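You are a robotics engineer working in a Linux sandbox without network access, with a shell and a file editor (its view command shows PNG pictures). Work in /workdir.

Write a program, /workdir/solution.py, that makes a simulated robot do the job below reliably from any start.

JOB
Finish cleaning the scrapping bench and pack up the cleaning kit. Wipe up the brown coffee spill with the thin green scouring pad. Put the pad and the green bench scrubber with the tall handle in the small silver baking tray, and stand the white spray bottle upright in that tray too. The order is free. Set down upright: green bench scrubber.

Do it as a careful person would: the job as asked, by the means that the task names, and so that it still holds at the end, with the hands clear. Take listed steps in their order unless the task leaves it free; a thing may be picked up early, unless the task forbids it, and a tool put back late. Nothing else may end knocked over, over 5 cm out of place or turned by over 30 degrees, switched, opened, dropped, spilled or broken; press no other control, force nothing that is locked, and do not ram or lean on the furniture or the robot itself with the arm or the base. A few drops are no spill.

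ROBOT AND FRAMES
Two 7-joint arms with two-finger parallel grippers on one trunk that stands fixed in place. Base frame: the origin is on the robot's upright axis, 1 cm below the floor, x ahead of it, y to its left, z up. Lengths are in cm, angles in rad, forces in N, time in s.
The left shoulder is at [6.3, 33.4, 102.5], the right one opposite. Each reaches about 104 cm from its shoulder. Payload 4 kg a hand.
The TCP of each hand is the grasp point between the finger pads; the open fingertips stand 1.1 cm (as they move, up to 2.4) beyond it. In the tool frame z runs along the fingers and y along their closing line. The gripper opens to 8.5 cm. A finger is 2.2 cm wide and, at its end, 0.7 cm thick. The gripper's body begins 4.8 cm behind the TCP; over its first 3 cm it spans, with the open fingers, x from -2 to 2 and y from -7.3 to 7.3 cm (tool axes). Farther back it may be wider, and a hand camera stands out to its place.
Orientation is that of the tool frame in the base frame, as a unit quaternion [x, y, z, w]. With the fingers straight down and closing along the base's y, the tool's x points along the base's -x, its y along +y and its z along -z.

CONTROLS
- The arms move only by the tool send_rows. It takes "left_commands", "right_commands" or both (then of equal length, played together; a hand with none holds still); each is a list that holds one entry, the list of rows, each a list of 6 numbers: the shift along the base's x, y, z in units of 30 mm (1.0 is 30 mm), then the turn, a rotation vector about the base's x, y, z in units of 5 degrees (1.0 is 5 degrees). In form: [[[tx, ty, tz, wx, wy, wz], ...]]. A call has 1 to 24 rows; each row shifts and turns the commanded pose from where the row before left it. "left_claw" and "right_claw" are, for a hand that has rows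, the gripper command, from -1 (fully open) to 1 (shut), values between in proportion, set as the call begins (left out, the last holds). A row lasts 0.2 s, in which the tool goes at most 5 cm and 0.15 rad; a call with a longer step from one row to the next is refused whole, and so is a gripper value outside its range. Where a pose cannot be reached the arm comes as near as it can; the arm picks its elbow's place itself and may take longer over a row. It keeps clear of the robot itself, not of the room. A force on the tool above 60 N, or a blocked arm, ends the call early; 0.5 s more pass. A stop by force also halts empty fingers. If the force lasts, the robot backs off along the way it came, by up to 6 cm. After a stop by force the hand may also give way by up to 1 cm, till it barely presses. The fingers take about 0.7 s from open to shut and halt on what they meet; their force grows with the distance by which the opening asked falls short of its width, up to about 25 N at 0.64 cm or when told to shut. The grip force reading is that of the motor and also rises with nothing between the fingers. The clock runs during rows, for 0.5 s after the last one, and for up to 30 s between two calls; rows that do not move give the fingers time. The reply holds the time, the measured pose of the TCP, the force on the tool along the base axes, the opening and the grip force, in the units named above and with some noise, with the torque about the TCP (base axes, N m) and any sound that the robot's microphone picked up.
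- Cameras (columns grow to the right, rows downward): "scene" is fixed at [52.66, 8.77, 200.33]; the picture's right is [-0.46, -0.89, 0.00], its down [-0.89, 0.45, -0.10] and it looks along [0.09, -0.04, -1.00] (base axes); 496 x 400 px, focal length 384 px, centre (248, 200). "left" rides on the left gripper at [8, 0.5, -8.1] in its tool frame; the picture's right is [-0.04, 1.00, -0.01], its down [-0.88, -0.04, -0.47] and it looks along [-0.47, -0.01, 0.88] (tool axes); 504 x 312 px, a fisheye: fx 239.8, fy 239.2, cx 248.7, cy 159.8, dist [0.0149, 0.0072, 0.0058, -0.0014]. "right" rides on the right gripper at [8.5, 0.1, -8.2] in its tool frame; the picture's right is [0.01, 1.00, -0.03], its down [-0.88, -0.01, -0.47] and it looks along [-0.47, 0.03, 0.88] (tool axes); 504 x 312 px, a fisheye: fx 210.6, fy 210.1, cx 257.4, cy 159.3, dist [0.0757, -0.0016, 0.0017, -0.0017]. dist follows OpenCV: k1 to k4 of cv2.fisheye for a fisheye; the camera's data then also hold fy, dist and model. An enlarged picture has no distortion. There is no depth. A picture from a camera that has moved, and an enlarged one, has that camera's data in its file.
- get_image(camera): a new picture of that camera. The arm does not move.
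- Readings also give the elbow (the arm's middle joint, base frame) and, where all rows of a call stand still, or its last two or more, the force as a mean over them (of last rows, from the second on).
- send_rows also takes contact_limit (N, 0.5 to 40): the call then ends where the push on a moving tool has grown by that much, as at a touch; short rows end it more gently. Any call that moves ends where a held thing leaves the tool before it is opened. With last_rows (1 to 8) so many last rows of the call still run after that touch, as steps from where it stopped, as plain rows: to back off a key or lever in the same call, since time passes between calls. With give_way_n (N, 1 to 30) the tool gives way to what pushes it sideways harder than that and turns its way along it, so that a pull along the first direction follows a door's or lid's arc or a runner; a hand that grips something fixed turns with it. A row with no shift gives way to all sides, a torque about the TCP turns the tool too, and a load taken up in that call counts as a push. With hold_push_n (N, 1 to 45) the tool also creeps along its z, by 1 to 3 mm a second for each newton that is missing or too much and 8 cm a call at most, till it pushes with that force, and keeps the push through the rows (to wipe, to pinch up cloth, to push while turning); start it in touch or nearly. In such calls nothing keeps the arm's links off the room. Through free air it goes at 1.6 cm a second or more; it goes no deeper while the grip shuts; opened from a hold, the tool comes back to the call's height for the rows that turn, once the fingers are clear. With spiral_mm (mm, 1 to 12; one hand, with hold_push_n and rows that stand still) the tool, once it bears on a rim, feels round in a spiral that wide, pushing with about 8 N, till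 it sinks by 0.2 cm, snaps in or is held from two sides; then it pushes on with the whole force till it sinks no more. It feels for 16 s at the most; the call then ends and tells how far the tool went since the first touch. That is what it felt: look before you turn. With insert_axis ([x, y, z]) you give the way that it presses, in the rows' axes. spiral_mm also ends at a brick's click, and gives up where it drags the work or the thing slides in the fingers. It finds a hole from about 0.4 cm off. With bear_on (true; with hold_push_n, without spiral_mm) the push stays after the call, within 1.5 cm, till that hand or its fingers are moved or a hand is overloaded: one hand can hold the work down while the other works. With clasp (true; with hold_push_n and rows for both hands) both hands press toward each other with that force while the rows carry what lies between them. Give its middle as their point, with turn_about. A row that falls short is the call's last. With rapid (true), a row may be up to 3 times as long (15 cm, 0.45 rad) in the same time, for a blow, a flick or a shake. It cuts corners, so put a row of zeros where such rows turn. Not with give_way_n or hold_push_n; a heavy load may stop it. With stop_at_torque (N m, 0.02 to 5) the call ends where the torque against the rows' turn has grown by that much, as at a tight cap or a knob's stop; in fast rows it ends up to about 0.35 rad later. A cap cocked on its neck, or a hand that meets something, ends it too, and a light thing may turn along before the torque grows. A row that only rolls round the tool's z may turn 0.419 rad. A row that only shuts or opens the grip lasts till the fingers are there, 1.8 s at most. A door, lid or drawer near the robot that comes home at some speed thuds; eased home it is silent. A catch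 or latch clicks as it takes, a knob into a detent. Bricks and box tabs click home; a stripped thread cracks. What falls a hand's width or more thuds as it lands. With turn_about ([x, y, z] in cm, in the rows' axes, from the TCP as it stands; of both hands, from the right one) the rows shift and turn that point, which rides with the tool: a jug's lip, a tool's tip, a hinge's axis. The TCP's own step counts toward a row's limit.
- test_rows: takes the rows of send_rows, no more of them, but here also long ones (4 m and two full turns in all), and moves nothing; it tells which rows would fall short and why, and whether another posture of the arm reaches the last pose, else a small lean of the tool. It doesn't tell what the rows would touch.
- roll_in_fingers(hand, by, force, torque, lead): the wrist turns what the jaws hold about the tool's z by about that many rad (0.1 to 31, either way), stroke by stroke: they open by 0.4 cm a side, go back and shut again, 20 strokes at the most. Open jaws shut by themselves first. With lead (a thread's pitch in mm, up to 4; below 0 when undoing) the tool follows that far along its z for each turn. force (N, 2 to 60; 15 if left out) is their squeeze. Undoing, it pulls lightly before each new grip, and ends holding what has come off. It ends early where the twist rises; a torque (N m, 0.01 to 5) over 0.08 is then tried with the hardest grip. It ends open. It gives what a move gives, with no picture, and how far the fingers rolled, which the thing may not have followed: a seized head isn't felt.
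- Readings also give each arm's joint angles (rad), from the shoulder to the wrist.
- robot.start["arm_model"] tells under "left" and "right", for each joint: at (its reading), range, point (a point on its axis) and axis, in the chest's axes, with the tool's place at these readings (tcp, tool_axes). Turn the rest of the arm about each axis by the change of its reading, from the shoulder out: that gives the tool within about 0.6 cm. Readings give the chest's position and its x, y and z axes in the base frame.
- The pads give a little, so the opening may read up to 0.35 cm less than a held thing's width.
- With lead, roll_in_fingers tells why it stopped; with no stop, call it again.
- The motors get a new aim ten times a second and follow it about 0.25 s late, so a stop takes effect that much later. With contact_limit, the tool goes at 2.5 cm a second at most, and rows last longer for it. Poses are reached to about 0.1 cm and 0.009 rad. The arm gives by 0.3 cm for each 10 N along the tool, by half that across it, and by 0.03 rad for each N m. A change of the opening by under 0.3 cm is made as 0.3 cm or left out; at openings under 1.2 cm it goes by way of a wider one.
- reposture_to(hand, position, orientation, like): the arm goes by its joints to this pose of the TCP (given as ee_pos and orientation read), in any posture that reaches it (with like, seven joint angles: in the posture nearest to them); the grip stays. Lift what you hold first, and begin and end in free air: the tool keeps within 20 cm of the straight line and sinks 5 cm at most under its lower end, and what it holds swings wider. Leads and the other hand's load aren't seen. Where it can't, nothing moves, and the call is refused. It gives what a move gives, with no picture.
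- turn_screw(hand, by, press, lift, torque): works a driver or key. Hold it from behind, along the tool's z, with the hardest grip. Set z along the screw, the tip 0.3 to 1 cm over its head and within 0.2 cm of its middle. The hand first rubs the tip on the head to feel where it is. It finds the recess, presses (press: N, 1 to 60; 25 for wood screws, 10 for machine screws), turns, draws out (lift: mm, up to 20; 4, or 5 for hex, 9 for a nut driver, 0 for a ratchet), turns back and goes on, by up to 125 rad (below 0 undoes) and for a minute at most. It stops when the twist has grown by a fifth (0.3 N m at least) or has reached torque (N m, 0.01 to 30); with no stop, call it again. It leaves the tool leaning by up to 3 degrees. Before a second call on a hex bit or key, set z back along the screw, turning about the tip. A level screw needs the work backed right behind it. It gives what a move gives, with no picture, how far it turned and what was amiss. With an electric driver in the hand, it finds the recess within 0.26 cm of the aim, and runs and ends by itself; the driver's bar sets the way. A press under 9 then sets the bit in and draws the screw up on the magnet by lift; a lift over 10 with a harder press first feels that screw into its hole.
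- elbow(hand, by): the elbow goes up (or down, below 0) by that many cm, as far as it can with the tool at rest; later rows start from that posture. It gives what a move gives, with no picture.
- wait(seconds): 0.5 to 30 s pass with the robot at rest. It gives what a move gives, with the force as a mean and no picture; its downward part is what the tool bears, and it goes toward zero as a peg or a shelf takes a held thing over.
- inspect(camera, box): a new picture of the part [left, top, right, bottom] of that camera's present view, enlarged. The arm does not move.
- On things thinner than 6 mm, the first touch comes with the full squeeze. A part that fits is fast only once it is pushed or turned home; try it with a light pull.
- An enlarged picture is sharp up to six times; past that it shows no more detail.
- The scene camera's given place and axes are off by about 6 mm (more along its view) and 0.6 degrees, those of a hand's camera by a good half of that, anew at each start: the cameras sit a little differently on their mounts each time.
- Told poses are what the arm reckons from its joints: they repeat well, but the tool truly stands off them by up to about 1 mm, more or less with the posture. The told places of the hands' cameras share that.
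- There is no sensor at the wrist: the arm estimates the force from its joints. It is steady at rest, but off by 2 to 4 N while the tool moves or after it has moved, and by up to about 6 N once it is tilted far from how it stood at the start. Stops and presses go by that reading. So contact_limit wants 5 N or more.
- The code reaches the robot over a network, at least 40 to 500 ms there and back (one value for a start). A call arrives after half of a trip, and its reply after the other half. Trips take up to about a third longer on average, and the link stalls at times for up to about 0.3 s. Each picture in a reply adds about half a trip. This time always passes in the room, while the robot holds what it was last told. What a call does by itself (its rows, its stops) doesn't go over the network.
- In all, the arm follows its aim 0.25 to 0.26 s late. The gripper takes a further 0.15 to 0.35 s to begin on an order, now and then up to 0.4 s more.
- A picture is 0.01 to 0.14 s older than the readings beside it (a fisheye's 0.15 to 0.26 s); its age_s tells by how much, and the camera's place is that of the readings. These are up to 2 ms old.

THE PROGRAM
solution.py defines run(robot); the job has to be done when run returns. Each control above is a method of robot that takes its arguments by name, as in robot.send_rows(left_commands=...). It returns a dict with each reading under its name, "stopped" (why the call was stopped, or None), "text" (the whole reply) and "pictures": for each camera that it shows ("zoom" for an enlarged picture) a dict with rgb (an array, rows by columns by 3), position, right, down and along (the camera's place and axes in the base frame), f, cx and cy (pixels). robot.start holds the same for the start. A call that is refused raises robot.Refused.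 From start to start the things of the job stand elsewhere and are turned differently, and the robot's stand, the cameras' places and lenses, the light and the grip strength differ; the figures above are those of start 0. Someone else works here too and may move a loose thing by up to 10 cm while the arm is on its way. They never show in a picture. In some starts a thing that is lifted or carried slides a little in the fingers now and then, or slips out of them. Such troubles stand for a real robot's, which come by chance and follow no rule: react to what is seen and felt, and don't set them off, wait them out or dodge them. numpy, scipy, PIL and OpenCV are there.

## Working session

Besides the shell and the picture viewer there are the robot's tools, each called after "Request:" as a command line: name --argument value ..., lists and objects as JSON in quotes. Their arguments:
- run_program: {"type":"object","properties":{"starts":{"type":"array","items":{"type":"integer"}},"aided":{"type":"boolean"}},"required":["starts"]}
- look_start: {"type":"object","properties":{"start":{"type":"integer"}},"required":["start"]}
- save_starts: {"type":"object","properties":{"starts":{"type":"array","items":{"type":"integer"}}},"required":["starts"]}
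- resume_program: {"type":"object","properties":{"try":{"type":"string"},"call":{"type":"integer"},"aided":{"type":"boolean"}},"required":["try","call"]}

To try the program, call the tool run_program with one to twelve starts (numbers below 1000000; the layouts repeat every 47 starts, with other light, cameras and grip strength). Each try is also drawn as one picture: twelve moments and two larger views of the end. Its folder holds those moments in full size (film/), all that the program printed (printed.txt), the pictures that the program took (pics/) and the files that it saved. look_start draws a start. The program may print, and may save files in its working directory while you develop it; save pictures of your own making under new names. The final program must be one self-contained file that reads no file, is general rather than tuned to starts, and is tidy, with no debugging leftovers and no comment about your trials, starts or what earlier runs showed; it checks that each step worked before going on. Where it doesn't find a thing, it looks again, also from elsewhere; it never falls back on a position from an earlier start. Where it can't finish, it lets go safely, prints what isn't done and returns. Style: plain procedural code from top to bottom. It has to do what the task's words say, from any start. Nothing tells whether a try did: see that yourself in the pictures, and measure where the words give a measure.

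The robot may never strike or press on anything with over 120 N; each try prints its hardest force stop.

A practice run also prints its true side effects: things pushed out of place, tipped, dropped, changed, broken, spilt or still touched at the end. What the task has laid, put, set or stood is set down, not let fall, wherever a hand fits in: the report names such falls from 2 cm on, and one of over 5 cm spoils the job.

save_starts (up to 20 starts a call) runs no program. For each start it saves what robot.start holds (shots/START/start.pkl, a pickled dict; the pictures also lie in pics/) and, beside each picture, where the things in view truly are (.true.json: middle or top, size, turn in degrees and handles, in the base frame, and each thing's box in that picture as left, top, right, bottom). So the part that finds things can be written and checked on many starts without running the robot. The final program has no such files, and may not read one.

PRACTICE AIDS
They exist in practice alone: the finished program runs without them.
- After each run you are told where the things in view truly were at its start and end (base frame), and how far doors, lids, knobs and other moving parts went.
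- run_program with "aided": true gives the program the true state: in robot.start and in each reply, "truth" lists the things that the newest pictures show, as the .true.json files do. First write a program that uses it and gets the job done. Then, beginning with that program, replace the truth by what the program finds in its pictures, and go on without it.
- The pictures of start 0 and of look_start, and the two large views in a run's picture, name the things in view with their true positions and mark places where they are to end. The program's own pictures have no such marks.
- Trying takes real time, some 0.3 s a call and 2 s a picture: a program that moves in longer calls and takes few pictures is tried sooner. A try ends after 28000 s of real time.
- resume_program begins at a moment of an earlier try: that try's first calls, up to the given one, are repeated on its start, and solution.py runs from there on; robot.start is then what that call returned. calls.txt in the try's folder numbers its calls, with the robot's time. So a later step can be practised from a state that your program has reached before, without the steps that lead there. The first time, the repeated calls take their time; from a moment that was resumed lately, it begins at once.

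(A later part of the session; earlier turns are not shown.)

```bash
cd /workdir/dev && cat src/57_lines.py src/58_look.py src/60_places.py src/90_run.py
```

```text
# ---------------------------------------------------------------- finding the bench, the tray and the spill

def grain(world, views, height):
    """How clearly an edge runs through each grid cell: a complex number with twice the bearing of its normal."""
    total = 0
    for view in views:
        images = [from_above(world, view, cv2.GaussianBlur(view["maps"][key], (0, 0), 1.0), height)
                  for key in ("light", "tint")]
        slopes = [(cv2.Scharr(image, -1, 0, 1) + 1j * cv2.Scharr(image, -1, 1, 0)) / 32 for image in images]
        slopes = np.nan_to_num(slopes)
        total = total + (slopes ** 2).sum(0) / ((np.abs(slopes) ** 2).sum(0) + 0.015 ** 2)
    return ndimage.gaussian_filter(total, 0.7)


def onto_contrast(world, views, spot, pairs, yaw_limit):
    """The pose near a spot at which, of pairs of points in its frame, the first are the brighter, and how clearly.

    The first half of the pairs fixes the shift along its x, the second half that along its y.
    """
    shifts, yaws = np.arange(-1.4, 1.41, 0.1), spot[2] + np.linspace(-yaw_limit, yaw_limit, 15)
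    turned = on_bench(world, np.column_stack(combinations(spot[0], spot[1], yaws)))
    points = placed((turned[:, None] @ frame(shifts[:, None] * (1, 1, 0)))[:, :, None], pairs)
    contrast, count = 0, 0
    for view in views:
        eye = eye_of(view, world["setup"])
        shown = in_sight(world, view, placed(on_bench(world, spot), pairs[0]))
        light = sample(view, eye, view["maps"]["light"], points)
        contrast = contrast + shown * np.nan_to_num(np.tanh(-10 * np.diff(light, axis=-2))).clip(0)
        count = count + shown
    halves = contrast.reshape(len(yaws), len(shifts), 2, -1).sum(-1) / (count.reshape(2, -1).sum(-1) + 30)
    best = halves.max(1).sum(1).argmax()
    return turned[best] @ frame([*shifts[halves[best].argmax(0)], 0]), halves[best].max(0).min()


def find_edge(world, views):
    """A spot on the clearest straight edge between the robot and the things, turned toward the things."""
    things = np.array([world["poses"][name][:3, 3] * (1, 1, 0) for name in PARTS if name in world["poses"]])
    yaw, back = combinations(np.arange(-90.0, 91.0), np.arange(10.0, 56.0, 0.5))
    spots = things.mean(0) - back[:, None] * heading(yaw) + yaw[:, None] * UP
    depths = ((things[:, None] - spots) * heading(yaw)).sum(-1)
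    ahead = np.min([((spots - arm["shoulder"]) * heading(yaw)).sum(-1) for arm in world["arms"].values()], axis=0)
    spots = spots[(depths.min(0) > 0) & (depths.max(0) < 62) & (ahead > 8) & ((spots * heading(yaw)).sum(-1) > 28)]
    require(len(spots), "the things found do not fit on one bench")
    cells = placed(on_bench(world, spots), np.column_stack(combinations(0.0, ALONG_EDGE, 0.0))) - GRID[0, 0]
    edges = ndimage.map_coordinates(grain(world, views, 0.0), np.moveaxis(cells[..., :2], -1, 0), order=1)
    return spots[np.argmax((edges.mean(1) * np.exp(-2j * np.radians(spots[:, 2]))).real)]


def locate_bench(world, views):
    spot = spot_of(world["poses"]["bench"]) if "bench" in world["poses"] else find_edge(world, views)
    pairs = [np.column_stack(combinations(np.tile(across, 2), ALONG_EDGE, 0.2)) for across in EDGE_CONTRASTS.T]
    world["poses"]["bench"] = onto_contrast(world, views, spot, pairs, 1.5)[0]


def locate_tray(world, views):
    """Find the tray as the rectangle of its size whose rim shows best; tells whether it was found."""
    side = np.linspace(-0.9, 0.9, 16)
    sides = np.array([np.column_stack(combinations(*ends, 1.0))
                      for ends in ((-1, side), (1, side), (side, -1), (side, 1))])
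    edges, yaws, scores = grain(world, views, 1.3), np.arange(0, 180, 4), []
    for yaw in yaws:
        across = (edges * np.exp(-2j * np.radians(yaw))).real.astype(np.float32)
        shown = [gathered([sign * across] * len(side), points * (*FEET["tray"], 0) @ turn("z", yaw).T)
                 for sign, points in zip((1, 1, -1, -1), sides)]
        scores.append(np.prod(np.clip(shown, 0.02, None), axis=0) ** 0.25)
    sizes = [[(*np.add(FEET["tray"], out), height) for out in outs] for *outs, height in TRAY_CONTRASTS]
    pairs = (sides.reshape(-1, 1, 1, 3) * sizes).reshape(-1, 2, 3).swapaxes(0, 1)
    spots, known = best_spots(world, np.array(scores), yaws, 3), world["poses"].get("tray")
    if known is not None:
        spots = np.vstack([spot_of(known), spots])
        spots[:, 2] = spots[0, 2] + wrap(spots[:, 2] - spots[0, 2], 180)
    poses, clarities = zip(*[onto_contrast(world, views, spot, pairs, 3.5) for spot in spots])
    pose, clarity = onto_contrast(world, views, spot_of(poses[np.argmax(clarities)]), pairs, 2.1)
    rival = clarities[0] * (apart(poses[0], pose) > 1.2)  # any but the likeliest place has to show much more clearly
    if clarity < np.clip(1.7 * rival, 0.17, 0.32):
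        return False
    world["poses"]["tray"] = pose if known is None or apart(known, pose) > 1.2 else between(known, pose, 2)[0]
    return True


def brownness(world, views, cells):
    """How brown each cell of the bench is in the views that show it, and whether any does."""
    points = cells + world["setup"][18] * UP
    total, count = np.zeros((2, len(cells)))
    for view in views:
        brown = sample(view, eye_of(view, world["setup"]), view["maps"]["brown"], points)
        shown = in_sight(world, view, points)
        total, count = total + np.where(shown, brown, 0), count + shown
    return total / np.maximum(count, 1), count > 0


def find_spill(world, views):
    """The grid cells of the largest brown patch on the bench, or None."""
    top = np.abs(placed(np.linalg.inv(world["poses"]["bench"]), GRID)[..., 0] - 29) < 27
    brown = np.zeros(top.shape)
    brown[top] = brownness(world, views, GRID[top])[0]
    patches, count = ndimage.label(brown > 0.35)
    amounts = ndimage.sum(brown > 0.6, patches, np.arange(count + 1))
    return GRID[patches == amounts.argmax()] if amounts.max() > 5 else None


# ---------------------------------------------------------------- looking

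def best_of(fits):
    return max(fits, key=lambda fitted: fitted["evidence"])


def fit_standing(world, name, pose, views):
    return fit(world, name, on_bench(world, spot_of(pose)), views, TRAY_FLOOR * over_tray(world, pose))


def fit_freely(world, name, guesses, views):
    found = best_of([fit(world, name, pose, views, None) for pose in guesses])
    return best_of([found, fit(world, name, found["pose"], views, None)])


def fit_again(world, name, pose, views, rest):
    """Fit a thing near a known pose: with the same lean and that high over the bench, unless that is clearly worse."""
    steady, free = fit(world, name, pose, views, rest), fit_freely(world, name, [pose], views)
    return free if name == "pad" or free["match"] > steady["match"] + 0.05 else steady


def accept(world, name, found, least):
    """Note a fitted pose if it matches well enough, and tell whether it does."""
    if found["match"] > least:
        world["poses"][name] = found["pose"]
    return found["match"] > least


def clearance(world, name, pose):
    """How high over the bench the lowest point of a thing is."""
    return placed(pose, world["models"][name]["points"])[:, 2].min() - world["setup"][18]


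def locate(world, name, views):
    """Find a thing in the views and note its pose; tells whether it was found."""
    if name == "tray":
        return locate_tray(world, views)
    if world["load"].get("name") == name:
        return locate_load(world, views)
    known = world["poses"].get(name)
    if name in TALL and known is not None and lean(known) > FALLEN and locate_lying(world, name, views):
        return True
    found, least = best_of([fit_standing(world, name, pose, views) for pose in likely_poses(world, name, views)]), 0.33
    if known is not None:
        unmoved = fit_standing(world, name, known, views)
        found, least = (unmoved, least) if unmoved["evidence"] + 12 > found["evidence"] else (found, 0.4)
    leaning = fit_freely(world, name, [found["pose"]], views)
    if (lean(leaning["pose"]) > LEVEL and leaning["match"] > found["match"] + 0.05
            and leaning["evidence"] > found["evidence"] + 15 and clearance(world, name, leaning["pose"]) > -0.7):
        return accept(world, name, leaning, 0.4)
    if found["match"] > 0.48:
        world["setup"], world["doubt"] = found["setup"], found["doubt"] + np.diag(SETUP_DRIFT ** 2)
    return accept(world, name, found, least)


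def locate_lying(world, name, views):
    """Find a fallen thing where it was last seen, with its lowest point on the bench."""
    known = world["poses"][name]
    rest = known[2, 3] - world["setup"][18] - clearance(world, name, known)
    return accept(world, name, fit_again(world, name, known, views, rest), 0.38)


def locate_fallen(world, name, views):
    guesses = np.concatenate([likely_poses(world, name, views, tipping)[:3] for tipping in TIPPINGS])
    found = fit_freely(world, name, guesses, views)
    return clearance(world, name, found["pose"]) > -1.5 and accept(world, name, found, 0.42)


def locate_load(world, views):
    """See how the held thing sits in the fingers; tells whether that shows. A hand sees its own pad only edge on."""
    load, name = world["load"], world["load"]["name"]
    tool, held = tool_now(world, load["hand"]), np.linalg.inv(load["grip"])
    world["poses"][name] = known = tool @ held
    views = [view for view in views if name in TALL or CAMERAS[view["camera"]] != load["hand"]]
    found = accept(world, name, fit_again(world, name, known, views, known[2, 3] - world["setup"][18]), 0.5)
    if not found:
        sunk, swung = combinations((0, 2.5, 5) if name in TALL else 0, (-36, -18, 0, 18, 36))
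        guesses = shifted(tool @ frame(rotation=turn("y", swung[:, None])) @ held, -sunk[:, None] * UP)
        found = (accept(world, name, fit_freely(world, name, guesses, views), 0.33 if name in TALL else 0.48)
                 or name in TALL and locate_fallen(world, name, views))
    load["grip"] = np.linalg.inv(world["poses"][name]) @ tool
    return found


def look(robot, world, needed, also=(), cameras=CAMERAS):
    """Find the needed thing anew, and the others as far as they show; tells whether the needed one was found."""
    views = take_views(robot, world, cameras)
    found = locate(world, needed, views)
    for name in also:
        if name != needed:
            locate(world, name, views)
    return found


def survey(robot, world):
    """With the arms out of the way, find everything anew; from other lookouts where something is missing."""
    for side in (None, 40, 0, 110):
        stand_back(robot, world, side)
        views = take_views(robot, world)
        missing = [name for name in PARTS if not locate(world, name, views)]
        missing = [name for name in missing if not (name in world["poses"] and locate_fallen(world, name, views))]
        if len(missing) < len(PARTS):
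            locate_bench(world, views)
            missing += [] if locate(world, "tray", views) else ["tray"]
            if world["spill"] is None:
                world["spill"] = find_spill(world, views)
            else:
                brown, shown = brownness(world, views, world["spill"])
                world["spill"] = world["spill"][(brown > 0.12) | ~shown]
            missing += ["spill"] if world["spill"] is None else []
        if not missing:
            break
    if side is not None:
        stand_back(robot, world, LOOKOUT_SIDE)
    return missing


# ---------------------------------------------------------------- where things can stand

def extent(name, spots, direction):
    """How far a foot reaches from its middle along a bearing."""
    return (np.abs(heading(spots[..., 2] - direction)[..., :2]) * FEET[name]).sum(-1)


def foot_gap(name, spots, other, other_spots):
    directions = [owner[..., 2] + by for owner in (spots, other_spots) for by in (0, 90)]
    return np.max([np.abs(((spots - other_spots) * heading(direction)).sum(-1)) - extent(name, spots, direction)
                   - extent(other, other_spots, direction) for direction in directions], axis=0)


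def offsets_from(pose, spots):
    """How far the spots lie along the x and the y of a level pose."""
    return (spots[..., :2] - pose[:2, 3]) @ pose[:2, :2]


def wall_gaps(world, name, spots):
    """The gaps between a foot in the tray and the tray's nearer end and side."""
    tray = world["poses"]["tray"]
    extents = np.stack([extent(name, spots, spot_of(tray)[2] + by) for by in (0, 90)], -1)
    return TRAY_ROOM - np.abs(offsets_from(tray, spots)) - extents


def over_tray(world, pose):
    tray = world["poses"].get("tray")
    return tray is not None and bool(np.all(np.abs(offsets_from(tray, spot_of(pose))) < TRAY_ROOM))


def stands(world, name):
    """Whether a thing rests level on the bench or on the tray's floor."""
    pose = world["poses"][name]
    return lean(pose) < LEVEL and pose[2, 3] < world["setup"][18] + TRAY_FLOOR + 0.5


def packed(world, name):
    return stands(world, name) and wall_gaps(world, name, spot_of(world["poses"][name])).min() > -0.8


def packing_cost(world, name, spots):
    """How tight these spots in the tray are, with the best places for the things that are still to come."""
    def tightness(thing, at):
        cost = unease(wall_gaps(world, thing, at), 2.5).sum(-1)
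        return cost + sum(unease(foot_gap(thing, at, other, spot_of(world["poses"][other])), 2.5) for other in there)

    there = [other for other in PARTS if other != name and over_tray(world, world["poses"][other])]
    coming = [other for other in PARTS if other != name and other not in there]
    choices = combinations(*[np.arange(18)] * len(coming))
    layout = {name: spots[:, None], **{other: along_walls(world, other, [1.2])[choice, 0]
                                       for other, choice in zip(coming, choices)}}
    cost = sum(tightness(thing, at) for thing, at in layout.items())
    cost = cost + sum(unease(foot_gap(one, layout[one], other, layout[other]), 2.5)
                      for one in layout for other in layout if one < other)
    return 2 * cost.min(1)


def along_walls(world, name, margins):
    """Spots in the tray's corners, by its walls and in its middle, lengthwise and crosswise, at each margin."""
    tray = world["poses"]["tray"]
    end, side, crosswise, end_margin, side_margin = combinations((-1, 0, 1), (-1, 0, 1), (0, 1), margins, margins)
    x = end * (TRAY_ROOM[0] - np.take(FEET[name], crosswise) - end_margin)
    y = side * (TRAY_ROOM[1] - np.take(FEET[name], 1 - crosswise) - side_margin)
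    return spot_of(tray @ frame(np.column_stack([x, y, 0 * x]), turn("z", 90 * crosswise[:, None]))).reshape(18, -1, 3)


def tray_places(world, name):
    """Poses for a thing in the tray, each either way round, and their costs."""
    spots = along_walls(world, name, [0.5, 0.8, 1.2] if name == "pad" else [0.5, 0.8, 1.1, 1.4, 1.8, 2.4])
    costs = packing_cost(world, name, spots.reshape(-1, 3)).reshape(spots.shape[:2])
    chosen = cheapest(costs.min(1), 12)
    spots = spots[chosen, costs.argmin(1)[chosen]]
    return on_bench(world, np.vstack([spots, spots + 180 * UP]), TRAY_FLOOR), np.tile(costs.min(1)[chosen], 2)


def on_edge_grid(world, depths, yaws, step):
    """Poses at these depths behind the bench's edge, all along the stretch of it where the work is."""
    depth, sideways, yaw = combinations(depths, np.arange(*world["stretch"], step), yaws)
    poses = world["poses"]["bench"] @ frame(np.column_stack([depth, sideways, 0 * yaw]), turn("z", yaw[:, None]))
    return on_bench(world, spot_of(poses))


def foot_crowding(world, name, spots, wanted):
    return sum(unease(foot_gap(name, spots, other, spot_of(world["poses"][other])) - wanted / 6, wanted)
               for other in FEET if other != name)


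def bench_places(world, name):
    """Free poses on the bench, off the pad's way and handy for both arms, and their costs."""
    poses = on_edge_grid(world, np.arange(12, 50, 6), np.arange(0, 360, 30), 6)
    spots = spot_of(poses)
    costs = foot_crowding(world, name, spots, 12.0)
    if not packed(world, "pad"):
        pad, bench = spot_of(world["poses"]["pad"]), world["poses"]["bench"]
        via = world["spill"].mean(0) if len(world["spill"]) else pad
        way = dense([pad, via, via - offsets_from(bench, via)[0] * bench[:3, 0]], 3.0)
        costs += unease(length((spots[:, None] - way)[..., :2]).min(1) - 15, 15)
    costs += sum(((length(poses[:, :3, 3] - arm["shoulder"]) - 70) / 12) ** 2 for arm in world["arms"].values())
    chosen = cheapest(costs, 72)
    return poses[chosen], costs[chosen]


def spare_places(world, name):
    """For a held thing that has to go down somewhere: the bench places, the free poses close by, and their costs."""
    poses, costs = bench_places(world, name)
    spots = spot_of(world["poses"][name]) + np.column_stack(combinations(*[np.arange(-9, 10, 3)] * 2, (-20, 0, 20)))
    depth = offsets_from(world["poses"]["bench"], spots)[:, 0]
    near_costs = 20 + foot_crowding(world, name, spots, 5.0) + unease(depth - 6, 8)
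    return np.concatenate([poses, on_bench(world, spots)]), np.append(costs, near_costs)



# ---------------------------------------------------------------- the job

def first_world(start):
    """What is known before anything has been looked for."""
    scene = start["pictures"]["scene"]
    camera, axis = np.array(scene["position"]), np.array(scene["along"])
    middle = camera + axis * (USUAL_BENCH_HEIGHT - camera[2]) / axis[2]
    return {"readings": start, "arms": {hand: read_arm(start, hand) for hand in HANDS},
            "lookouts": {hand: np.array(start[hand + "_joint angles"]) for hand in HANDS},
            "working": "right", "pressing": None, "load": {}, "troubles": 0, "models": build_models(),
            "greys": {}, "setup": np.append(np.zeros(18), USUAL_BENCH_HEIGHT), "doubt": np.diag(SETUP_SPREAD ** 2),
            "scene": scene, "middle": middle + 8 * (UP + heading(bearing(middle))),
            "poses": {"robot": frame()}, "spill": None}


def note_stretch(world):
    """Note the stretch of the bench's edge along which its top is known to be in use for this job."""
    bench = world["poses"]["bench"]
    if "marks" not in world:
        world["marks"] = np.array([spot_of(world["poses"][name]) for name in FEET]
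                                  + [world["spill"].mean(0) + side * bench[:3, 1] for side in (-22, 22)])
    sideways = offsets_from(bench, world["marks"])[:, 1]
    world["stretch"] = sideways.min(), sideways.max()
    world["poses"]["tap"], world["poses"]["dishes"] = (bench @ frame((0, end, 0)) for end in world["stretch"])


def step_away(robot, world):
    """Take a hand that has lost its load away from it; the bottle may still hang or lean on the fingers."""
    hand, name = world["load"]["hand"], world["load"]["name"]
    world["readings"] = robot.wait(seconds=SETTLING_TIME)
    look(robot, world, name)
    set_upright(robot, world)
    if at_fingers(world):
        let_go(robot, world)
        return
    world["load"], directions = {}, np.vstack([UP, heading(np.arange(0, 360, 45))])
    ways = shifted(tool_now(world, hand), np.arange(1, 9)[:, None] * directions[:, None])
    costs = along(world, hand, np.tile(joints_now(world, hand), (len(ways), 1)), ways, opening(world, hand))[1]
    follow(robot, world, hand, ways[costs.sum(1).argmin()], contact_limit=12)


def free_hands(robot, world):
    """After a trouble, put down what a hand still holds."""
    load = world["load"]
    load["troubles"] = load.get("troubles", 0) + 1
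    if not holding(world):
        step_away(robot, world)
    elif load["troubles"] > 2:
        move(robot, world, load["hand"], shifted(tool_now(world, load["hand"]), -30 * UP), step=0.5, contact_limit=7)
        let_go(robot, world)
    elif load["name"] == "pad":
        lay_pad(robot, world)
    else:
        places = tray_places if load["troubles"] == 1 and packed(world, "pad") else spare_places
        set_down(robot, world, {"name": load["name"], "places": places, "place": world["poses"][load["name"]]})


def left_to_do(world):
    undone = ["spill"] if len(world["spill"]) else []
    return undone + [name for name in ("pad", *TALL) if not packed(world, name)]


def next_step(robot, world, undone):
    fallen = [name for name in TALL if lean(world["poses"][name]) > FALLEN]
    if fallen:
        stand_up(robot, world, fallen)
    elif "spill" in undone:
        wipe_spill(robot, world)
    elif "pad" in undone or not all(len(tray_places(world, name)[0]) for name in undone):
        pack_pad(robot, world)
    else:
        pack_tall(robot, world, undone)


def run(robot):
    world = first_world(robot.start)
    undone, failed_surveys = ["spill", "pad", *TALL], 0
    for attempt in range(ROUNDS):
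        try:
            if world["load"]:
                free_hands(robot, world)
            stand_back(robot, world, LOOKOUT_SIDE if attempt < 2 else None)
            missing = survey(robot, world)
            failed_surveys = failed_surveys + 1 if missing else 0
            require(not missing, "not found: " + ", ".join(missing))
            note_stretch(world)
            undone = left_to_do(world)
            if not undone or attempt >= ROUNDS - 4:
                break
            next_step(robot, world, undone)
            world["troubles"] = 0
        except (RuntimeError, ValueError, robot.Refused) as trouble:
            print("Trouble:", trouble)
            world["troubles"] += 1
            if failed_surveys > 1:
                break
    for name in undone:
        print("Not done:", "the spill is not wiped up" if name == "spill" else f"the {name} is not packed in the tray")
    if not undone:
        print("Done: the spill is wiped up and the kit stands in the tray.")
```

```bash
cd /workdir/dev && sed -n 1,260p src/62_carry.py
```

```text
# ---------------------------------------------------------------- planning to carry the scrubber and the bottle

def grips_for(name, fallen=False):
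    """Tool poses in a thing's frame from which to hold it, and their costs; a fallen thing is held from more sides."""
    if name == "bottle":
        holds = [(angle, *hold[2:]) for hold in (FALLEN_NECK_HOLDS if fallen else NECK_HOLDS)
                 for angle in np.arange(-180, 180, 7.5) if hold[0] <= abs(angle) <= hold[1]]
        azimuth, height, pitch, short, costs = np.array(holds).T
        grips = backed(frame(height[:, None] * UP, aim(azimuth, pitch)), short[:, None])
    else:
        azimuth, pitch = combinations(np.arange(0, 360, 10), np.arange(-45, 61, 15) if fallen else (8, 20, 35, 50))
        fingers = aim(azimuth, pitch)[:, :, 2]
        closing = np.cross(fingers, HANDLE_AXIS)
        across = length(closing)
        closing /= across[:, None]
        points = HANDLE_TOP - np.interp(across, (0.65, 0.85), (4.0, 6.5))[:, None] * HANDLE_AXIS
        axes = np.stack([np.cross(closing, fingers), closing, fingers], -1)
        grips = backed(frame(points, axes), 1.15 if fallen else 0.2)
        grips, costs = grips[across > 0.65], (((pitch - 20) / 30) ** 2 + 8 * (1 - across))[across > 0.65]
    if fallen:
        return np.concatenate([grips, grips @ frame(rotation=turn("z", 180))]), np.append(costs, costs + 10)
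    return grips, costs


def within_strength(arm, name, joints):
    """The tool poses, nearer to the shoulder if need be, at which the arm can lift what it has gripped."""
    tools = chain(arm, joints)[2]
    lacking = np.maximum(1.0 - spare_torque(arm, joints, WEIGHTS[name]), 0)
    return shifted(tools, 2.4 * lacking[..., None] * heading(bearing(arm["shoulder"] - tools[..., :3, 3])))


def way_out(name, tools):
    """The direction in which a hand leaves a standing thing: backward, but not upward under the bottle's head."""
    back = -tools[..., :3, 2]
    return np.where((name == "bottle") & (back[..., 2:] > 0), heading(bearing(back)), back)


def arrival_costs(world, hand, name, tools, costs):
    """The costs, with those added of holding a thing at these tool poses and of drawing the open hand back."""
    joints, there = stance(world, hand, tools, CLEAR_WIDTH, [name])
    costs = costs + there + unease(spare_torque(world["arms"][hand], joints, WEIGHTS[name]), 2.5)
    chosen, totals = cheapest(costs, 150), np.full(len(tools), 2 * BLOCKED)
    away = shifted(tools[chosen], RETREAT * way_out(name, tools[chosen]))
    totals[chosen] = costs[chosen] + stance(world, hand, away, CLEAR_WIDTH, [name])[1]
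    return totals


def carrying_costs(world, hand, name, joints, ways, grips):
    """The joint angles and the cost at each tool pose of each way, with a thing held in that way's grip."""
    trail, costs = along(world, hand, joints, ways, 3.0, [name])
    carried = ways @ np.linalg.inv(grips)[:, None]
    costs += crowding(world, hand, placed(carried, world["models"][name]["skin"]), 0, [name, "bench", "tray", "pad"])
    return trail, costs + np.clip(4 - offsets_from(world["poses"]["bench"], spot_of(carried))[..., 0], 0, 10)


def plan_way(world, hand, name, joints, grips, costs, places):
    """Of the holds that these joint angles have on a thing, the best one, with its low way to the best place."""
    arm, (poses, place_costs) = world["arms"][hand], places
    hold, place = combinations(np.arange(len(grips)), np.arange(len(poses)))
    starts, ends = chain(arm, joints)[2][hold], poses[place] @ grips[hold]
    costs = costs[hold] + place_costs[place] + np.sqrt(apart(starts, ends))
    chosen = cheapest(arrival_costs(world, hand, name, ends, costs), 16)
    if not len(chosen):
        return None
    chosen, detour = combinations(chosen, np.arange(len(DETOURS)))
    hold, place, starts, ends, costs = (values[chosen] for values in (hold, place, starts, ends, costs))
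    upright = on_bench(world, spot_of(starts @ np.linalg.inv(grips[hold])), CARRYING_HEIGHT) @ grips[hold]
    lifted = shifted(upright, (starts - upright)[:, :3, 3] * (1, 1, 0))
    over = at_height(ends, lifted[:, 2:3, 3])
    aside = DETOURS[detour, :1] * heading(DETOURS[detour, 1])
    stops = shifted(between(lifted, over, 5)[:, [0, 3, 4]], aside[:, None] * [[1], [1], [0]])
    stops = np.concatenate([lifted[:, None], stops], 1)
    ways = np.concatenate([lifted[:, None], between(stops[:, :-1], stops[:, 1:], 10).reshape(-1, 30, 4, 4)], 1)
    trail, way_costs = carrying_costs(world, hand, name, joints[hold], ways, grips[hold])
    way_costs += unease(spare_torque(arm, trail, WEIGHTS[name]) + 0.5, 1.5)
    leaving = shifted(ends[:, None], np.linspace(0, RETREAT * way_out(name, ends), 4, axis=1))
    costs += way_costs[:, 1:].max(1) + 2 * way_costs[:, 1:].mean(1) + DETOURS[detour, 0] / 6
    costs += along(world, hand, trail[:, -1], leaving, CLEAR_WIDTH, [name])[1].max(1)
    best = costs.argmin()
    plan = {"cost": costs[best], "hold": hold[best], "place": poses[place[best]], "stops": stops[best]}
    return plan if plan["cost"] < BLOCKED else None


def best_plan(plans):
    return min(filter(None, plans), key=lambda plan: plan["cost"], default=None)


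def approaches(world, hand, name, grips, liking):
    """For each hold on a thing: the joint angles in front of it and at it, and the cost of closing in."""
    tools, width = world["poses"][name] @ grips, CLEAR_WIDTH
    joints, costs = stance(world, hand, backed(tools, STAND_OFF), width)
    trail, entering = along(world, hand, joints, between(backed(tools, STAND_OFF), tools, 4), width, [name])
    costs += liking + entering.max(1) + 3 * np.sqrt(np.abs(joints - joints_now(world, hand)).max(1))
    return joints, trail[:, -1], costs + chance(world, len(costs))


def plan_carry(world, name, places):
    """The hand, hold and way that bring a thing to one of the places best, or None."""
    (grips, liking), plans = grips_for(name), []
    tools = world["poses"][name] @ grips
    for hand in HANDS:
        joints, gripping, costs = approaches(world, hand, name, grips, liking)
        drawn = within_strength(world["arms"][hand], name, gripping)
        trail, drawing = along(world, hand, gripping, between(tools, drawn, 2), 3.0, [name])
        distance = length((drawn - tools)[:, :3, 3])
        drawing = drawing.max(1) + foot_crowding(world, name, spot_of(drawn @ np.linalg.inv(grips)), 3.0)
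        costs += distance + (distance > 0.5) * drawing
        chosen = cheapest(costs, 50)
        if len(chosen) and len(places[0]):
            plan = plan_way(world, hand, name, trail[chosen, -1], grips[chosen], costs[chosen], places)
            best = plan and chosen[plan["hold"]]
            plans.append(plan and {**plan, "name": name, "hand": hand, "joints": joints[best], "grip": grips[best]})
    return best_plan(plans)


def supposing(world, name, pose):
    return {**world, "poses": {**world["poses"], name: pose}}


def stopovers(world, name, goals):
    """Free poses on the bench from which a hand can take a thing on to one of the goals, and their costs."""
    (poses, costs), (grips, liking) = bench_places(world, name), grips_for(name)
    onward = np.full(len(poses), BLOCKED)
    for hand in HANDS:
        arriving = arrival_costs(world, hand, name, (goals[0][:, None] @ grips).reshape(-1, 4, 4),
                                 (goals[1][:, None] + liking).ravel()).reshape(-1, len(grips)).min(0, initial=BLOCKED)
        for grip in cheapest(arriving, 8):
            onward = np.minimum(onward, arrival_costs(world, hand, name, poses @ grips[grip], arriving[grip]))
    return poses, costs + onward


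def plan_packing(world, name, goals):
    """The best way to carry a thing to one of the goals, if need be with a stop for taking a new hold; or None."""
    plan = plan_carry(world, name, goals)
    if plan:
        return {**plan, "places": tray_places, "goal": plan["place"]}
    poses, costs = stopovers(world, name, goals)
    for _ in range(3):
        plan = plan_carry(world, name, (poses, costs))
        if plan is None:
            break
        onward = plan_carry(supposing(world, name, plan["place"]), name, goals)
        if onward:
            return {**plan, "cost": plan["cost"] + onward["cost"], "places": bench_places, "goal": onward["place"]}
        costs = costs + BLOCKED * (apart(poses, plan["place"]) < 12)
    return None


def plan_both(world):
    """The best first carry when both tall things are still to be packed, counting what it leaves for the second."""
    plans = []
    for first, second in (TALL, TALL[::-1]):
        poses, costs = tray_places(world, first)
        for _ in range(4):
            plan = plan_packing(world, first, (poses, costs))
            if plan is None or plans and plan["cost"] + 25 > best_plan(plans)["cost"]:
                break
            costs = costs + BLOCKED * (length((poses - plan["goal"])[:, :3, 3]) < 4)
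            later = supposing(world, first, plan["goal"])
            rest = plan_packing(later, second, tray_places(later, second))
            plans.append({**plan, "cost": plan["cost"] + (rest["cost"] if rest else BLOCKED)})
    return best_plan(plans)


def low_path(world, name, goal, count):
    """Poses that lead a thing to a goal while its lowest point stays down."""
    pose, skin = world["poses"][name], world["models"][name]["skin"]
    poses, floor = between(pose, goal, count), placed(pose, skin)[:, 2].min() + 0.6
    return shifted(poses, (floor - placed(poses, skin)[..., 2].min(-1))[..., None] * UP)


def raising_goals(world, name, shoulder):
    """Poses to which a fallen thing can be brought, upright or else only nearer to a shoulder, and their costs."""
    pose, skin = world["poses"][name], world["models"][name]["skin"]
    swing, drawn = combinations(np.arange(-150, 151, 30), (0, 6, 12, 20, 28))
    shift = drawn[:, None] * heading(bearing(shoulder - pose[:3, 3]))
    neck = frame(placed(pose, [15 * UP])[0])
    upright = on_bench(world, spot_of(pose) + shift + swing[:, None] * UP)
    lying = neck @ frame(shift, turn("z", swing[:, None] / 3)) @ np.linalg.inv(neck) @ pose
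    goals = np.concatenate([upright, lying[drawn > 0]])
    costs = np.append(np.abs(swing) / 20 + drawn / 2, (150 + np.abs(swing) / 10 - 2 * drawn)[drawn > 0])
    swept = placed(low_path(world, name, goals, 8), skin)
    brushing = unease(box_gaps(world, "tray", swept).min((0, 3)) - 1.0, 5.0)
    crossing = np.array([over_tray(world, goal) != over_tray(world, pose) for goal in goals])
    brushing = worsening(brushing).max(1) + 3 * brushing[:, -1] + BLOCKED * crossing
    depth = offsets_from(world["poses"]["bench"], swept[:, -1].mean(1))[:, 0]
    return goals, costs + (np.append(drawn, drawn[drawn > 0]) > 0) * (brushing + unease(depth - 8, 8))


def plan_raising(world, name):
    """The hand, hold and goal with which a fallen thing is best stood up again or drawn nearer, or None."""
    (grips, liking), plans = grips_for(name, fallen=True), []
    grazing = supposing(world, "bench", shifted(world["poses"]["bench"], -1.1 * UP))
    for hand, arm in world["arms"].items():
        joints, gripping, costs = approaches(grazing, hand, name, grips, liking)
        goals, goal_costs = raising_goals(world, name, arm["shoulder"])
        hold, goal = combinations(cheapest(costs, 12), cheapest(goal_costs, len(goals)))
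        if len(hold):
            ways = low_path(world, name, goals[goal], 10) @ grips[hold, None]
            trail, way_costs = carrying_costs(grazing, hand, name, gripping[hold], ways, grips[hold])
            lifting = unease(spare_torque(arm, trail[:, -1], WEIGHTS[name]), 2.5) * (goals[goal, 2, 2] > 0.99)
            costs = costs[hold] + goal_costs[goal] + worsening(way_costs).max(1) + way_costs[:, 3:].max(1) + lifting
            plans += [{"cost": costs[best], "name": name, "hand": hand, "joints": joints[hold[best]],
                       "grip": grips[hold[best]], "place": goals[goal[best]]} for best in cheapest(costs, 1)]
    return best_plan(plans)


def plan_raking(world, name):
    """How two fingertips best press on a fallen thing's body and draw it into the open, or None."""
    pose, plans = world["poses"][name], []
    points, (belly, neck) = placed(pose, world["models"][name]["points"]), placed(pose, [BELLIES[name] * UP, 18 * UP])
    top = points[np.argmax(points[:, 2] - length((points - belly)[:, :2]) ** 2)]
    direction, distance = combinations(np.arange(0, 360, 30), (7, 14))
    shifts = np.linspace(0, distance[:, None] * heading(direction), 5, axis=1)
    swept = points + shifts[:, :, None]
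    depths = offsets_from(world["poses"]["bench"], swept)[..., 0]
    gaps = [box_gaps(world, other, swept).min((0, 3)) for other in ("tray", *TALL) if other != name]
    tight = sum(unease(gap, 12.0) for gap in (*gaps, depths.min(-1), BENCH_DEPTH - depths.max(-1)))
    azimuth, pitch = combinations(np.arange(0, 360, 20), (30, 45, 60, 75))
    tools = frame(top, aim(azimuth, pitch)) @ frame((1.1, 0, -fingertip(RAKING_WIDTH)))
    for hand, arm in world["arms"].items():
        joints, costs = stance(world, hand, shifted(tools, HOVER * UP), RAKING_WIDTH)
        hold, way = combinations(cheapest(costs + (75 - pitch) / 10, 12), np.arange(len(shifts)))
        if len(hold):
            paths = shifted(tools[hold, None], shifts[way])
            far = np.maximum(length(neck + shifts[way, -1] - arm["shoulder"]) - 72, 0)
            costs = costs[hold] + (75 - pitch[hold]) / 10 + far + (worsening(tight).max(1) + tight[:, -1])[way]
            costs += along(world, hand, joints[hold], paths, RAKING_WIDTH, [name])[1].max(1)
            plans += [{"cost": costs[best], "hand": hand, "joints": joints[hold[best]], "path": paths[best]}
                      for best in cheapest(costs, 1)]
    return best_plan(plans)


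# ---------------------------------------------------------------- carrying the scrubber and the bottle

def holding(world):
    load = world["load"]
    return bool(load) and opening(world, load["hand"]) > HELD_WIDTHS[load["name"]][0]


def shut_on(robot, world, hand, name, pose):
    """Shut the jaws on a thing at this pose; tells whether they hold it."""
    least, most = HELD_WIDTHS[name]
    if least < set_jaws(robot, world, hand, 0.0) < most:
        world["load"] = {"hand": hand, "name": name, "grip": np.linalg.inv(pose) @ tool_now(world, hand)}
    return bool(world["load"])


def touch_down(robot, world, hand, tool, force):
    """Lower the hand to about this pose, till it bears on something; gives how far above the pose that is."""
    move(robot, world, hand, shifted(tool, 1.3 * UP), step=0.7)
    for _ in range(2):
        move(robot, world, hand, shifted(tool, -1.0 * UP), step=0.25, contact_limit=force)
        above = (tool_now(world, hand) - tool)[2, 3]
        if above < 0.5:
            break
    return above
```

```bash
cd /workdir/dev && sed -n 260,470p src/62_carry.py
```

```text
def draw_back(robot, world, hand, name, way):
    """Draw the open hand back this way and tell whether the thing stays; if it comes along, it is put back."""
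    start, pose = tool_now(world, hand), world["poses"][name]
    for distance, allowed in ((4.5, 2.6), (RETREAT, 5.0)):
        move(robot, world, hand, shifted(start, distance * way), step=distance / 8)
        tipped = frame(pose[:3, 3], Rotation.from_rotvec(np.cross(UP, way) * distance / 20).as_matrix() @ pose[:3, :3])
        found = fit_freely(world, name, [pose, tipped, shifted(pose, distance * way)], take_views(robot, world))
        followed = (found["pose"] @ np.linalg.inv(pose) @ start - start)[:3, 3] @ way
        if followed > allowed or not accept(world, name, found, 0.3):
            move(robot, world, hand, start, step=0.7)
            world["poses"][name] = pose
            return False
    return True


def let_go(robot, world):
    """Leave a held thing where it rests.

    Wide jaws can hook the bottle's trigger and a rising hand its head, so the jaws open little and leave level.
    """
    load, world["load"] = world["load"], {}
    hand, name = load["hand"], load["name"]
    tool, width = tool_now(world, hand), opening(world, hand)
    world["poses"][name] = tool @ np.linalg.inv(load["grip"])
    under_head = name == "bottle" and lean(world["poses"][name]) < 45 and load["grip"][2, 3] < 27.5
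    way = way_out(name, tool) if under_head else -tool[:3, 2]
    sinking = np.clip(load["grip"][2, 3] - 19.4, 0, 1.2)
    for wider, lower in RELEASES:
        set_jaws(robot, world, hand, min(width + wider, OPEN))
        move(robot, world, hand, shifted(tool, -(sinking + lower) * under_head * UP), step=0.3, contact_limit=5)
        if draw_back(robot, world, hand, name, way):
            return
    move(robot, world, hand, shifted(tool, RETREAT * way), step=0.5)
    raise RuntimeError(f"the {name} clings to the fingers")


def at_fingers(world):
    """Whether the load is the bottle, and that more or less upright within touch of the fingers."""
    name, tool = world["load"]["name"], tool_now(world, world["load"]["hand"])
    return name == "bottle" and lean(world["poses"][name]) < 45 and box_gaps(world, name, tool[:3, 3]).min() < 3.5


def set_upright(robot, world):
    """Let a bottle that hangs or leans at the fingertips down on its foot; if it does not swing, the hand turns."""
    load, hand, name = world["load"], world["load"]["hand"], world["load"]["name"]
    first = world["poses"][name]
    for _ in range(3):
        pose, tool = world["poses"][name], tool_now(world, hand)
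        stiff = length((pose - first)[:2, 3]) > 2.5 and lean(pose) > lean(first) / 2
        spot = spot_of(first if stiff else pose)
        upright = on_bench(world, spot, TRAY_FLOOR * over_tray(world, on_bench(world, spot)))
        righted = upright @ np.linalg.inv(pose) @ tool
        if not at_fingers(world) or length((righted - tool)[:3, 3]) < 0.8 and lean(pose) < LEVEL:
            return
        sinking = max(clearance(world, name, pose) - clearance(world, name, upright), 0)
        for goal in (shifted(tool, -sinking * UP), righted if stiff else frame(righted[:3, 3], tool[:3, :3])):
            move(robot, world, hand, goal, step=0.4, contact_limit=15)
        load["grip"] = np.linalg.inv(upright) @ tool_now(world, hand)
        look(robot, world, name)


def favouring(world, plan):
    """The places that a plan chose from, as they are now, with a liking for the one it chose."""
    poses, costs = plan["places"](world, plan["name"])
    return poses, costs + np.minimum(3 * apart(poses, plan["place"]), 50)


def take_hold(robot, world, plan):
    """Close in on a thing in steps, with a look after each since it may have been moved, and grip it."""
    name, hand = plan["name"], plan["hand"]
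    lift_fingers(robot, world)
    set_jaws(robot, world, hand, CLEAR_WIDTH)
    reach_out(robot, world, hand, plan["joints"])
    stand_off = tool_now(world, hand)
    require(look(robot, world, name, FEET), f"the {name} is out of sight")
    require(apart(backed(world["poses"][name] @ plan["grip"], STAND_OFF), stand_off) < 2.5, f"the {name} has moved")
    for distance, tolerance in ((5.0, 2.0), (0.0, 1.3)):
        move(robot, world, hand, backed(world["poses"][name] @ plan["grip"], distance), step=1.0, contact_limit=12)
        if not (look(robot, world, name, cameras=("scene", hand))
                and apart(backed(world["poses"][name] @ plan["grip"], distance), tool_now(world, hand)) < tolerance):
            move(robot, world, hand, stand_off)
            raise RuntimeError(f"the {name} is not where it was")
    if not shut_on(robot, world, hand, name, world["poses"][name]):
        set_jaws(robot, world, hand, CLEAR_WIDTH)
        move(robot, world, hand, stand_off, step=1.0)
        raise RuntimeError(f"the jaws missed the {name}")


def check_hold(robot, world):
    """See how the load sits in the fingers; a bottle that is about to leave them is put down, if there is room."""
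    load, name = world["load"], world["load"]["name"]
    require(holding(world), f"the {name} slipped out of the fingers")
    require(look(robot, world, name, FEET), f"the {name} is out of sight")
    at_tips = at_fingers(world) and length(load["grip"][:2, 3]) > 2.1
    if at_tips and foot_crowding(world, name, spot_of(world["poses"][name]), 1.0) < BLOCKED:
        set_upright(robot, world)
        let_go(robot, world)
        raise RuntimeError("the bottle slid to the fingertips")


def lift(robot, world):
    """Lift the held thing; where it is too heavy at arm's length, it is first drawn nearer."""
    hand, name = world["load"]["hand"], world["load"]["name"]
    arm, height = world["arms"][hand], tool_now(world, hand)[2, 3]
    for _ in range(3):
        drawn = within_strength(arm, name, joints_now(world, hand))
        if apart(drawn, tool_now(world, hand)) > 0.7:
            move(robot, world, hand, shifted(tool_now(world, hand), UP), step=0.5)
            move(robot, world, hand, at_height(drawn, tool_now(world, hand)[2, 3]), step=0.5)
            check_hold(robot, world)
        move(robot, world, hand, at_height(drawn, height + CARRYING_HEIGHT), step=0.7)
        if not holding(world) or tool_now(world, hand)[2, 3] > height + CARRYING_HEIGHT - 1.0:
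            return
        arm["torque"] -= 1.0 + max(spare_torque(arm, joints_now(world, hand), WEIGHTS[name]), 0)
    raise RuntimeError(f"the {hand} arm does not lift the {name}")


def set_down(robot, world, plan):
    """Carry the held thing to its place, seeing every so often that it hangs right, and stand it there."""
    load, hand, name = world["load"], world["load"]["hand"], world["load"]["name"]
    for count in range(14):
        check_hold(robot, world)
        way = plan_way(world, hand, name, joints_now(world, hand)[None], load["grip"][None], np.zeros(1),
                       favouring(world, plan))
        require(way, f"there is no way to carry the {name}")
        tool, stops, over = tool_now(world, hand), way["stops"], way["stops"][-1]
        if apart(over, tool) > 1.5 + count / 6:
            stops = [tool, at_height(tool, max(tool[2, 3], stops[0, 2, 3])), *stops]
            path = np.concatenate(list(map(steps, stops[:-1], stops[1:], (0.7, 0.7, 2.0, 2.0, 2.0))))
            follow(robot, world, hand, np.array_split(path, len(path) // ROWS_BETWEEN_LOOKS + 1)[0])
            continue
        move(robot, world, hand, over, step=0.7)
        above = touch_down(robot, world, hand, way["place"] @ load["grip"], 5)
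        require(holding(world), f"the {name} slipped out of the fingers")
        if above < 0.7 or look(robot, world, name) and stands(world, name):
            let_go(robot, world)
            return
        move(robot, world, hand, over, step=0.7)
    raise RuntimeError(f"the {name} does not come down on its place")


def carry(robot, world, plan):
    take_hold(robot, world, plan)
    lift(robot, world)
    set_down(robot, world, plan)


def set_aside(robot, world, names):
    """Carry the first of these things that a hand can take to a free place on the bench."""
    plan = next(filter(None, (plan_carry(world, name, bench_places(world, name)) for name in names)), None)
    require(plan, f"no hand can take the {names[0]}")
    carry(robot, world, {**plan, "places": bench_places})


def rake(robot, world, name, plan):
    """Draw a fallen thing into the open under the fingertips."""
    hand, path, before = plan["hand"], plan["path"], world["poses"][name]
    set_jaws(robot, world, hand, RAKING_WIDTH)
    reach_out(robot, world, hand, plan["joints"])
    require(look(robot, world, name, FEET), f"the {name} is out of sight")
    require(length((world["poses"][name] - before)[:2, 3]) < 2, f"the {name} has moved")
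    move(robot, world, hand, shifted(path[0], UP), step=0.7, contact_limit=7)
    unloaded = world["readings"][hand + "_contact_force"][2]
    for _ in range(14):
        move(robot, world, hand, shifted(tool_now(world, hand), -0.35 * UP))
        if world["readings"][hand + "_contact_force"][2] - unloaded > RAKING_FORCE:
            break
    move(robot, world, hand, at_height(path[-1], tool_now(world, hand)[2, 3]), step=0.4)
    move(robot, world, hand, shifted(tool_now(world, hand), 2 * HOVER * UP), step=1.0)


def get_at(robot, world, name):
    """Where no hand can grip a fallen thing, take the other tall one out of the way or rake the fallen one out."""
    other, plan = TALL[1 - TALL.index(name)], plan_raking(world, name)
    in_the_way = plan is None or plan_raising(supposing(world, other, frame()), name)
    if in_the_way and stands(world, other) and world["troubles"] % 2 == 0:
        set_aside(robot, world, [other])
    else:
        require(plan, f"no hand gets at the fallen {name}")
        rake(robot, world, name, plan)


def stand_up(robot, world, names):
    """Stand one of these fallen things up on the bench, or draw it nearer for that."""
    plan = best_plan([plan_raising(world, name) for name in names])
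    if plan is None:
        get_at(robot, world, names[world["troubles"] % len(names)])
        return
    take_hold(robot, world, plan)
    name, hand, grip = plan["name"], plan["hand"], world["load"]["grip"]
    follow(robot, world, hand, low_path(world, name, plan["place"], 48) @ grip)
    if lean(plan["place"]) < LEVEL:
        set_down(robot, world, {**plan, "places": spare_places})
    else:
        move(robot, world, hand, shifted(tool_now(world, hand), -9 * UP), step=0.4, contact_limit=9)
        let_go(robot, world)


def pack_tall(robot, world, names):
    """Bring one of these things on toward the tray; if the other tall one bars that, it is taken out again."""
    plan = plan_both(world) if len(names) == 2 else plan_packing(world, names[0], tray_places(world, names[0]))
    if plan:
        carry(robot, world, plan)
    else:
        set_aside(robot, world, RANDOM.permutation([name for name in TALL if [name] != names]).tolist())
```

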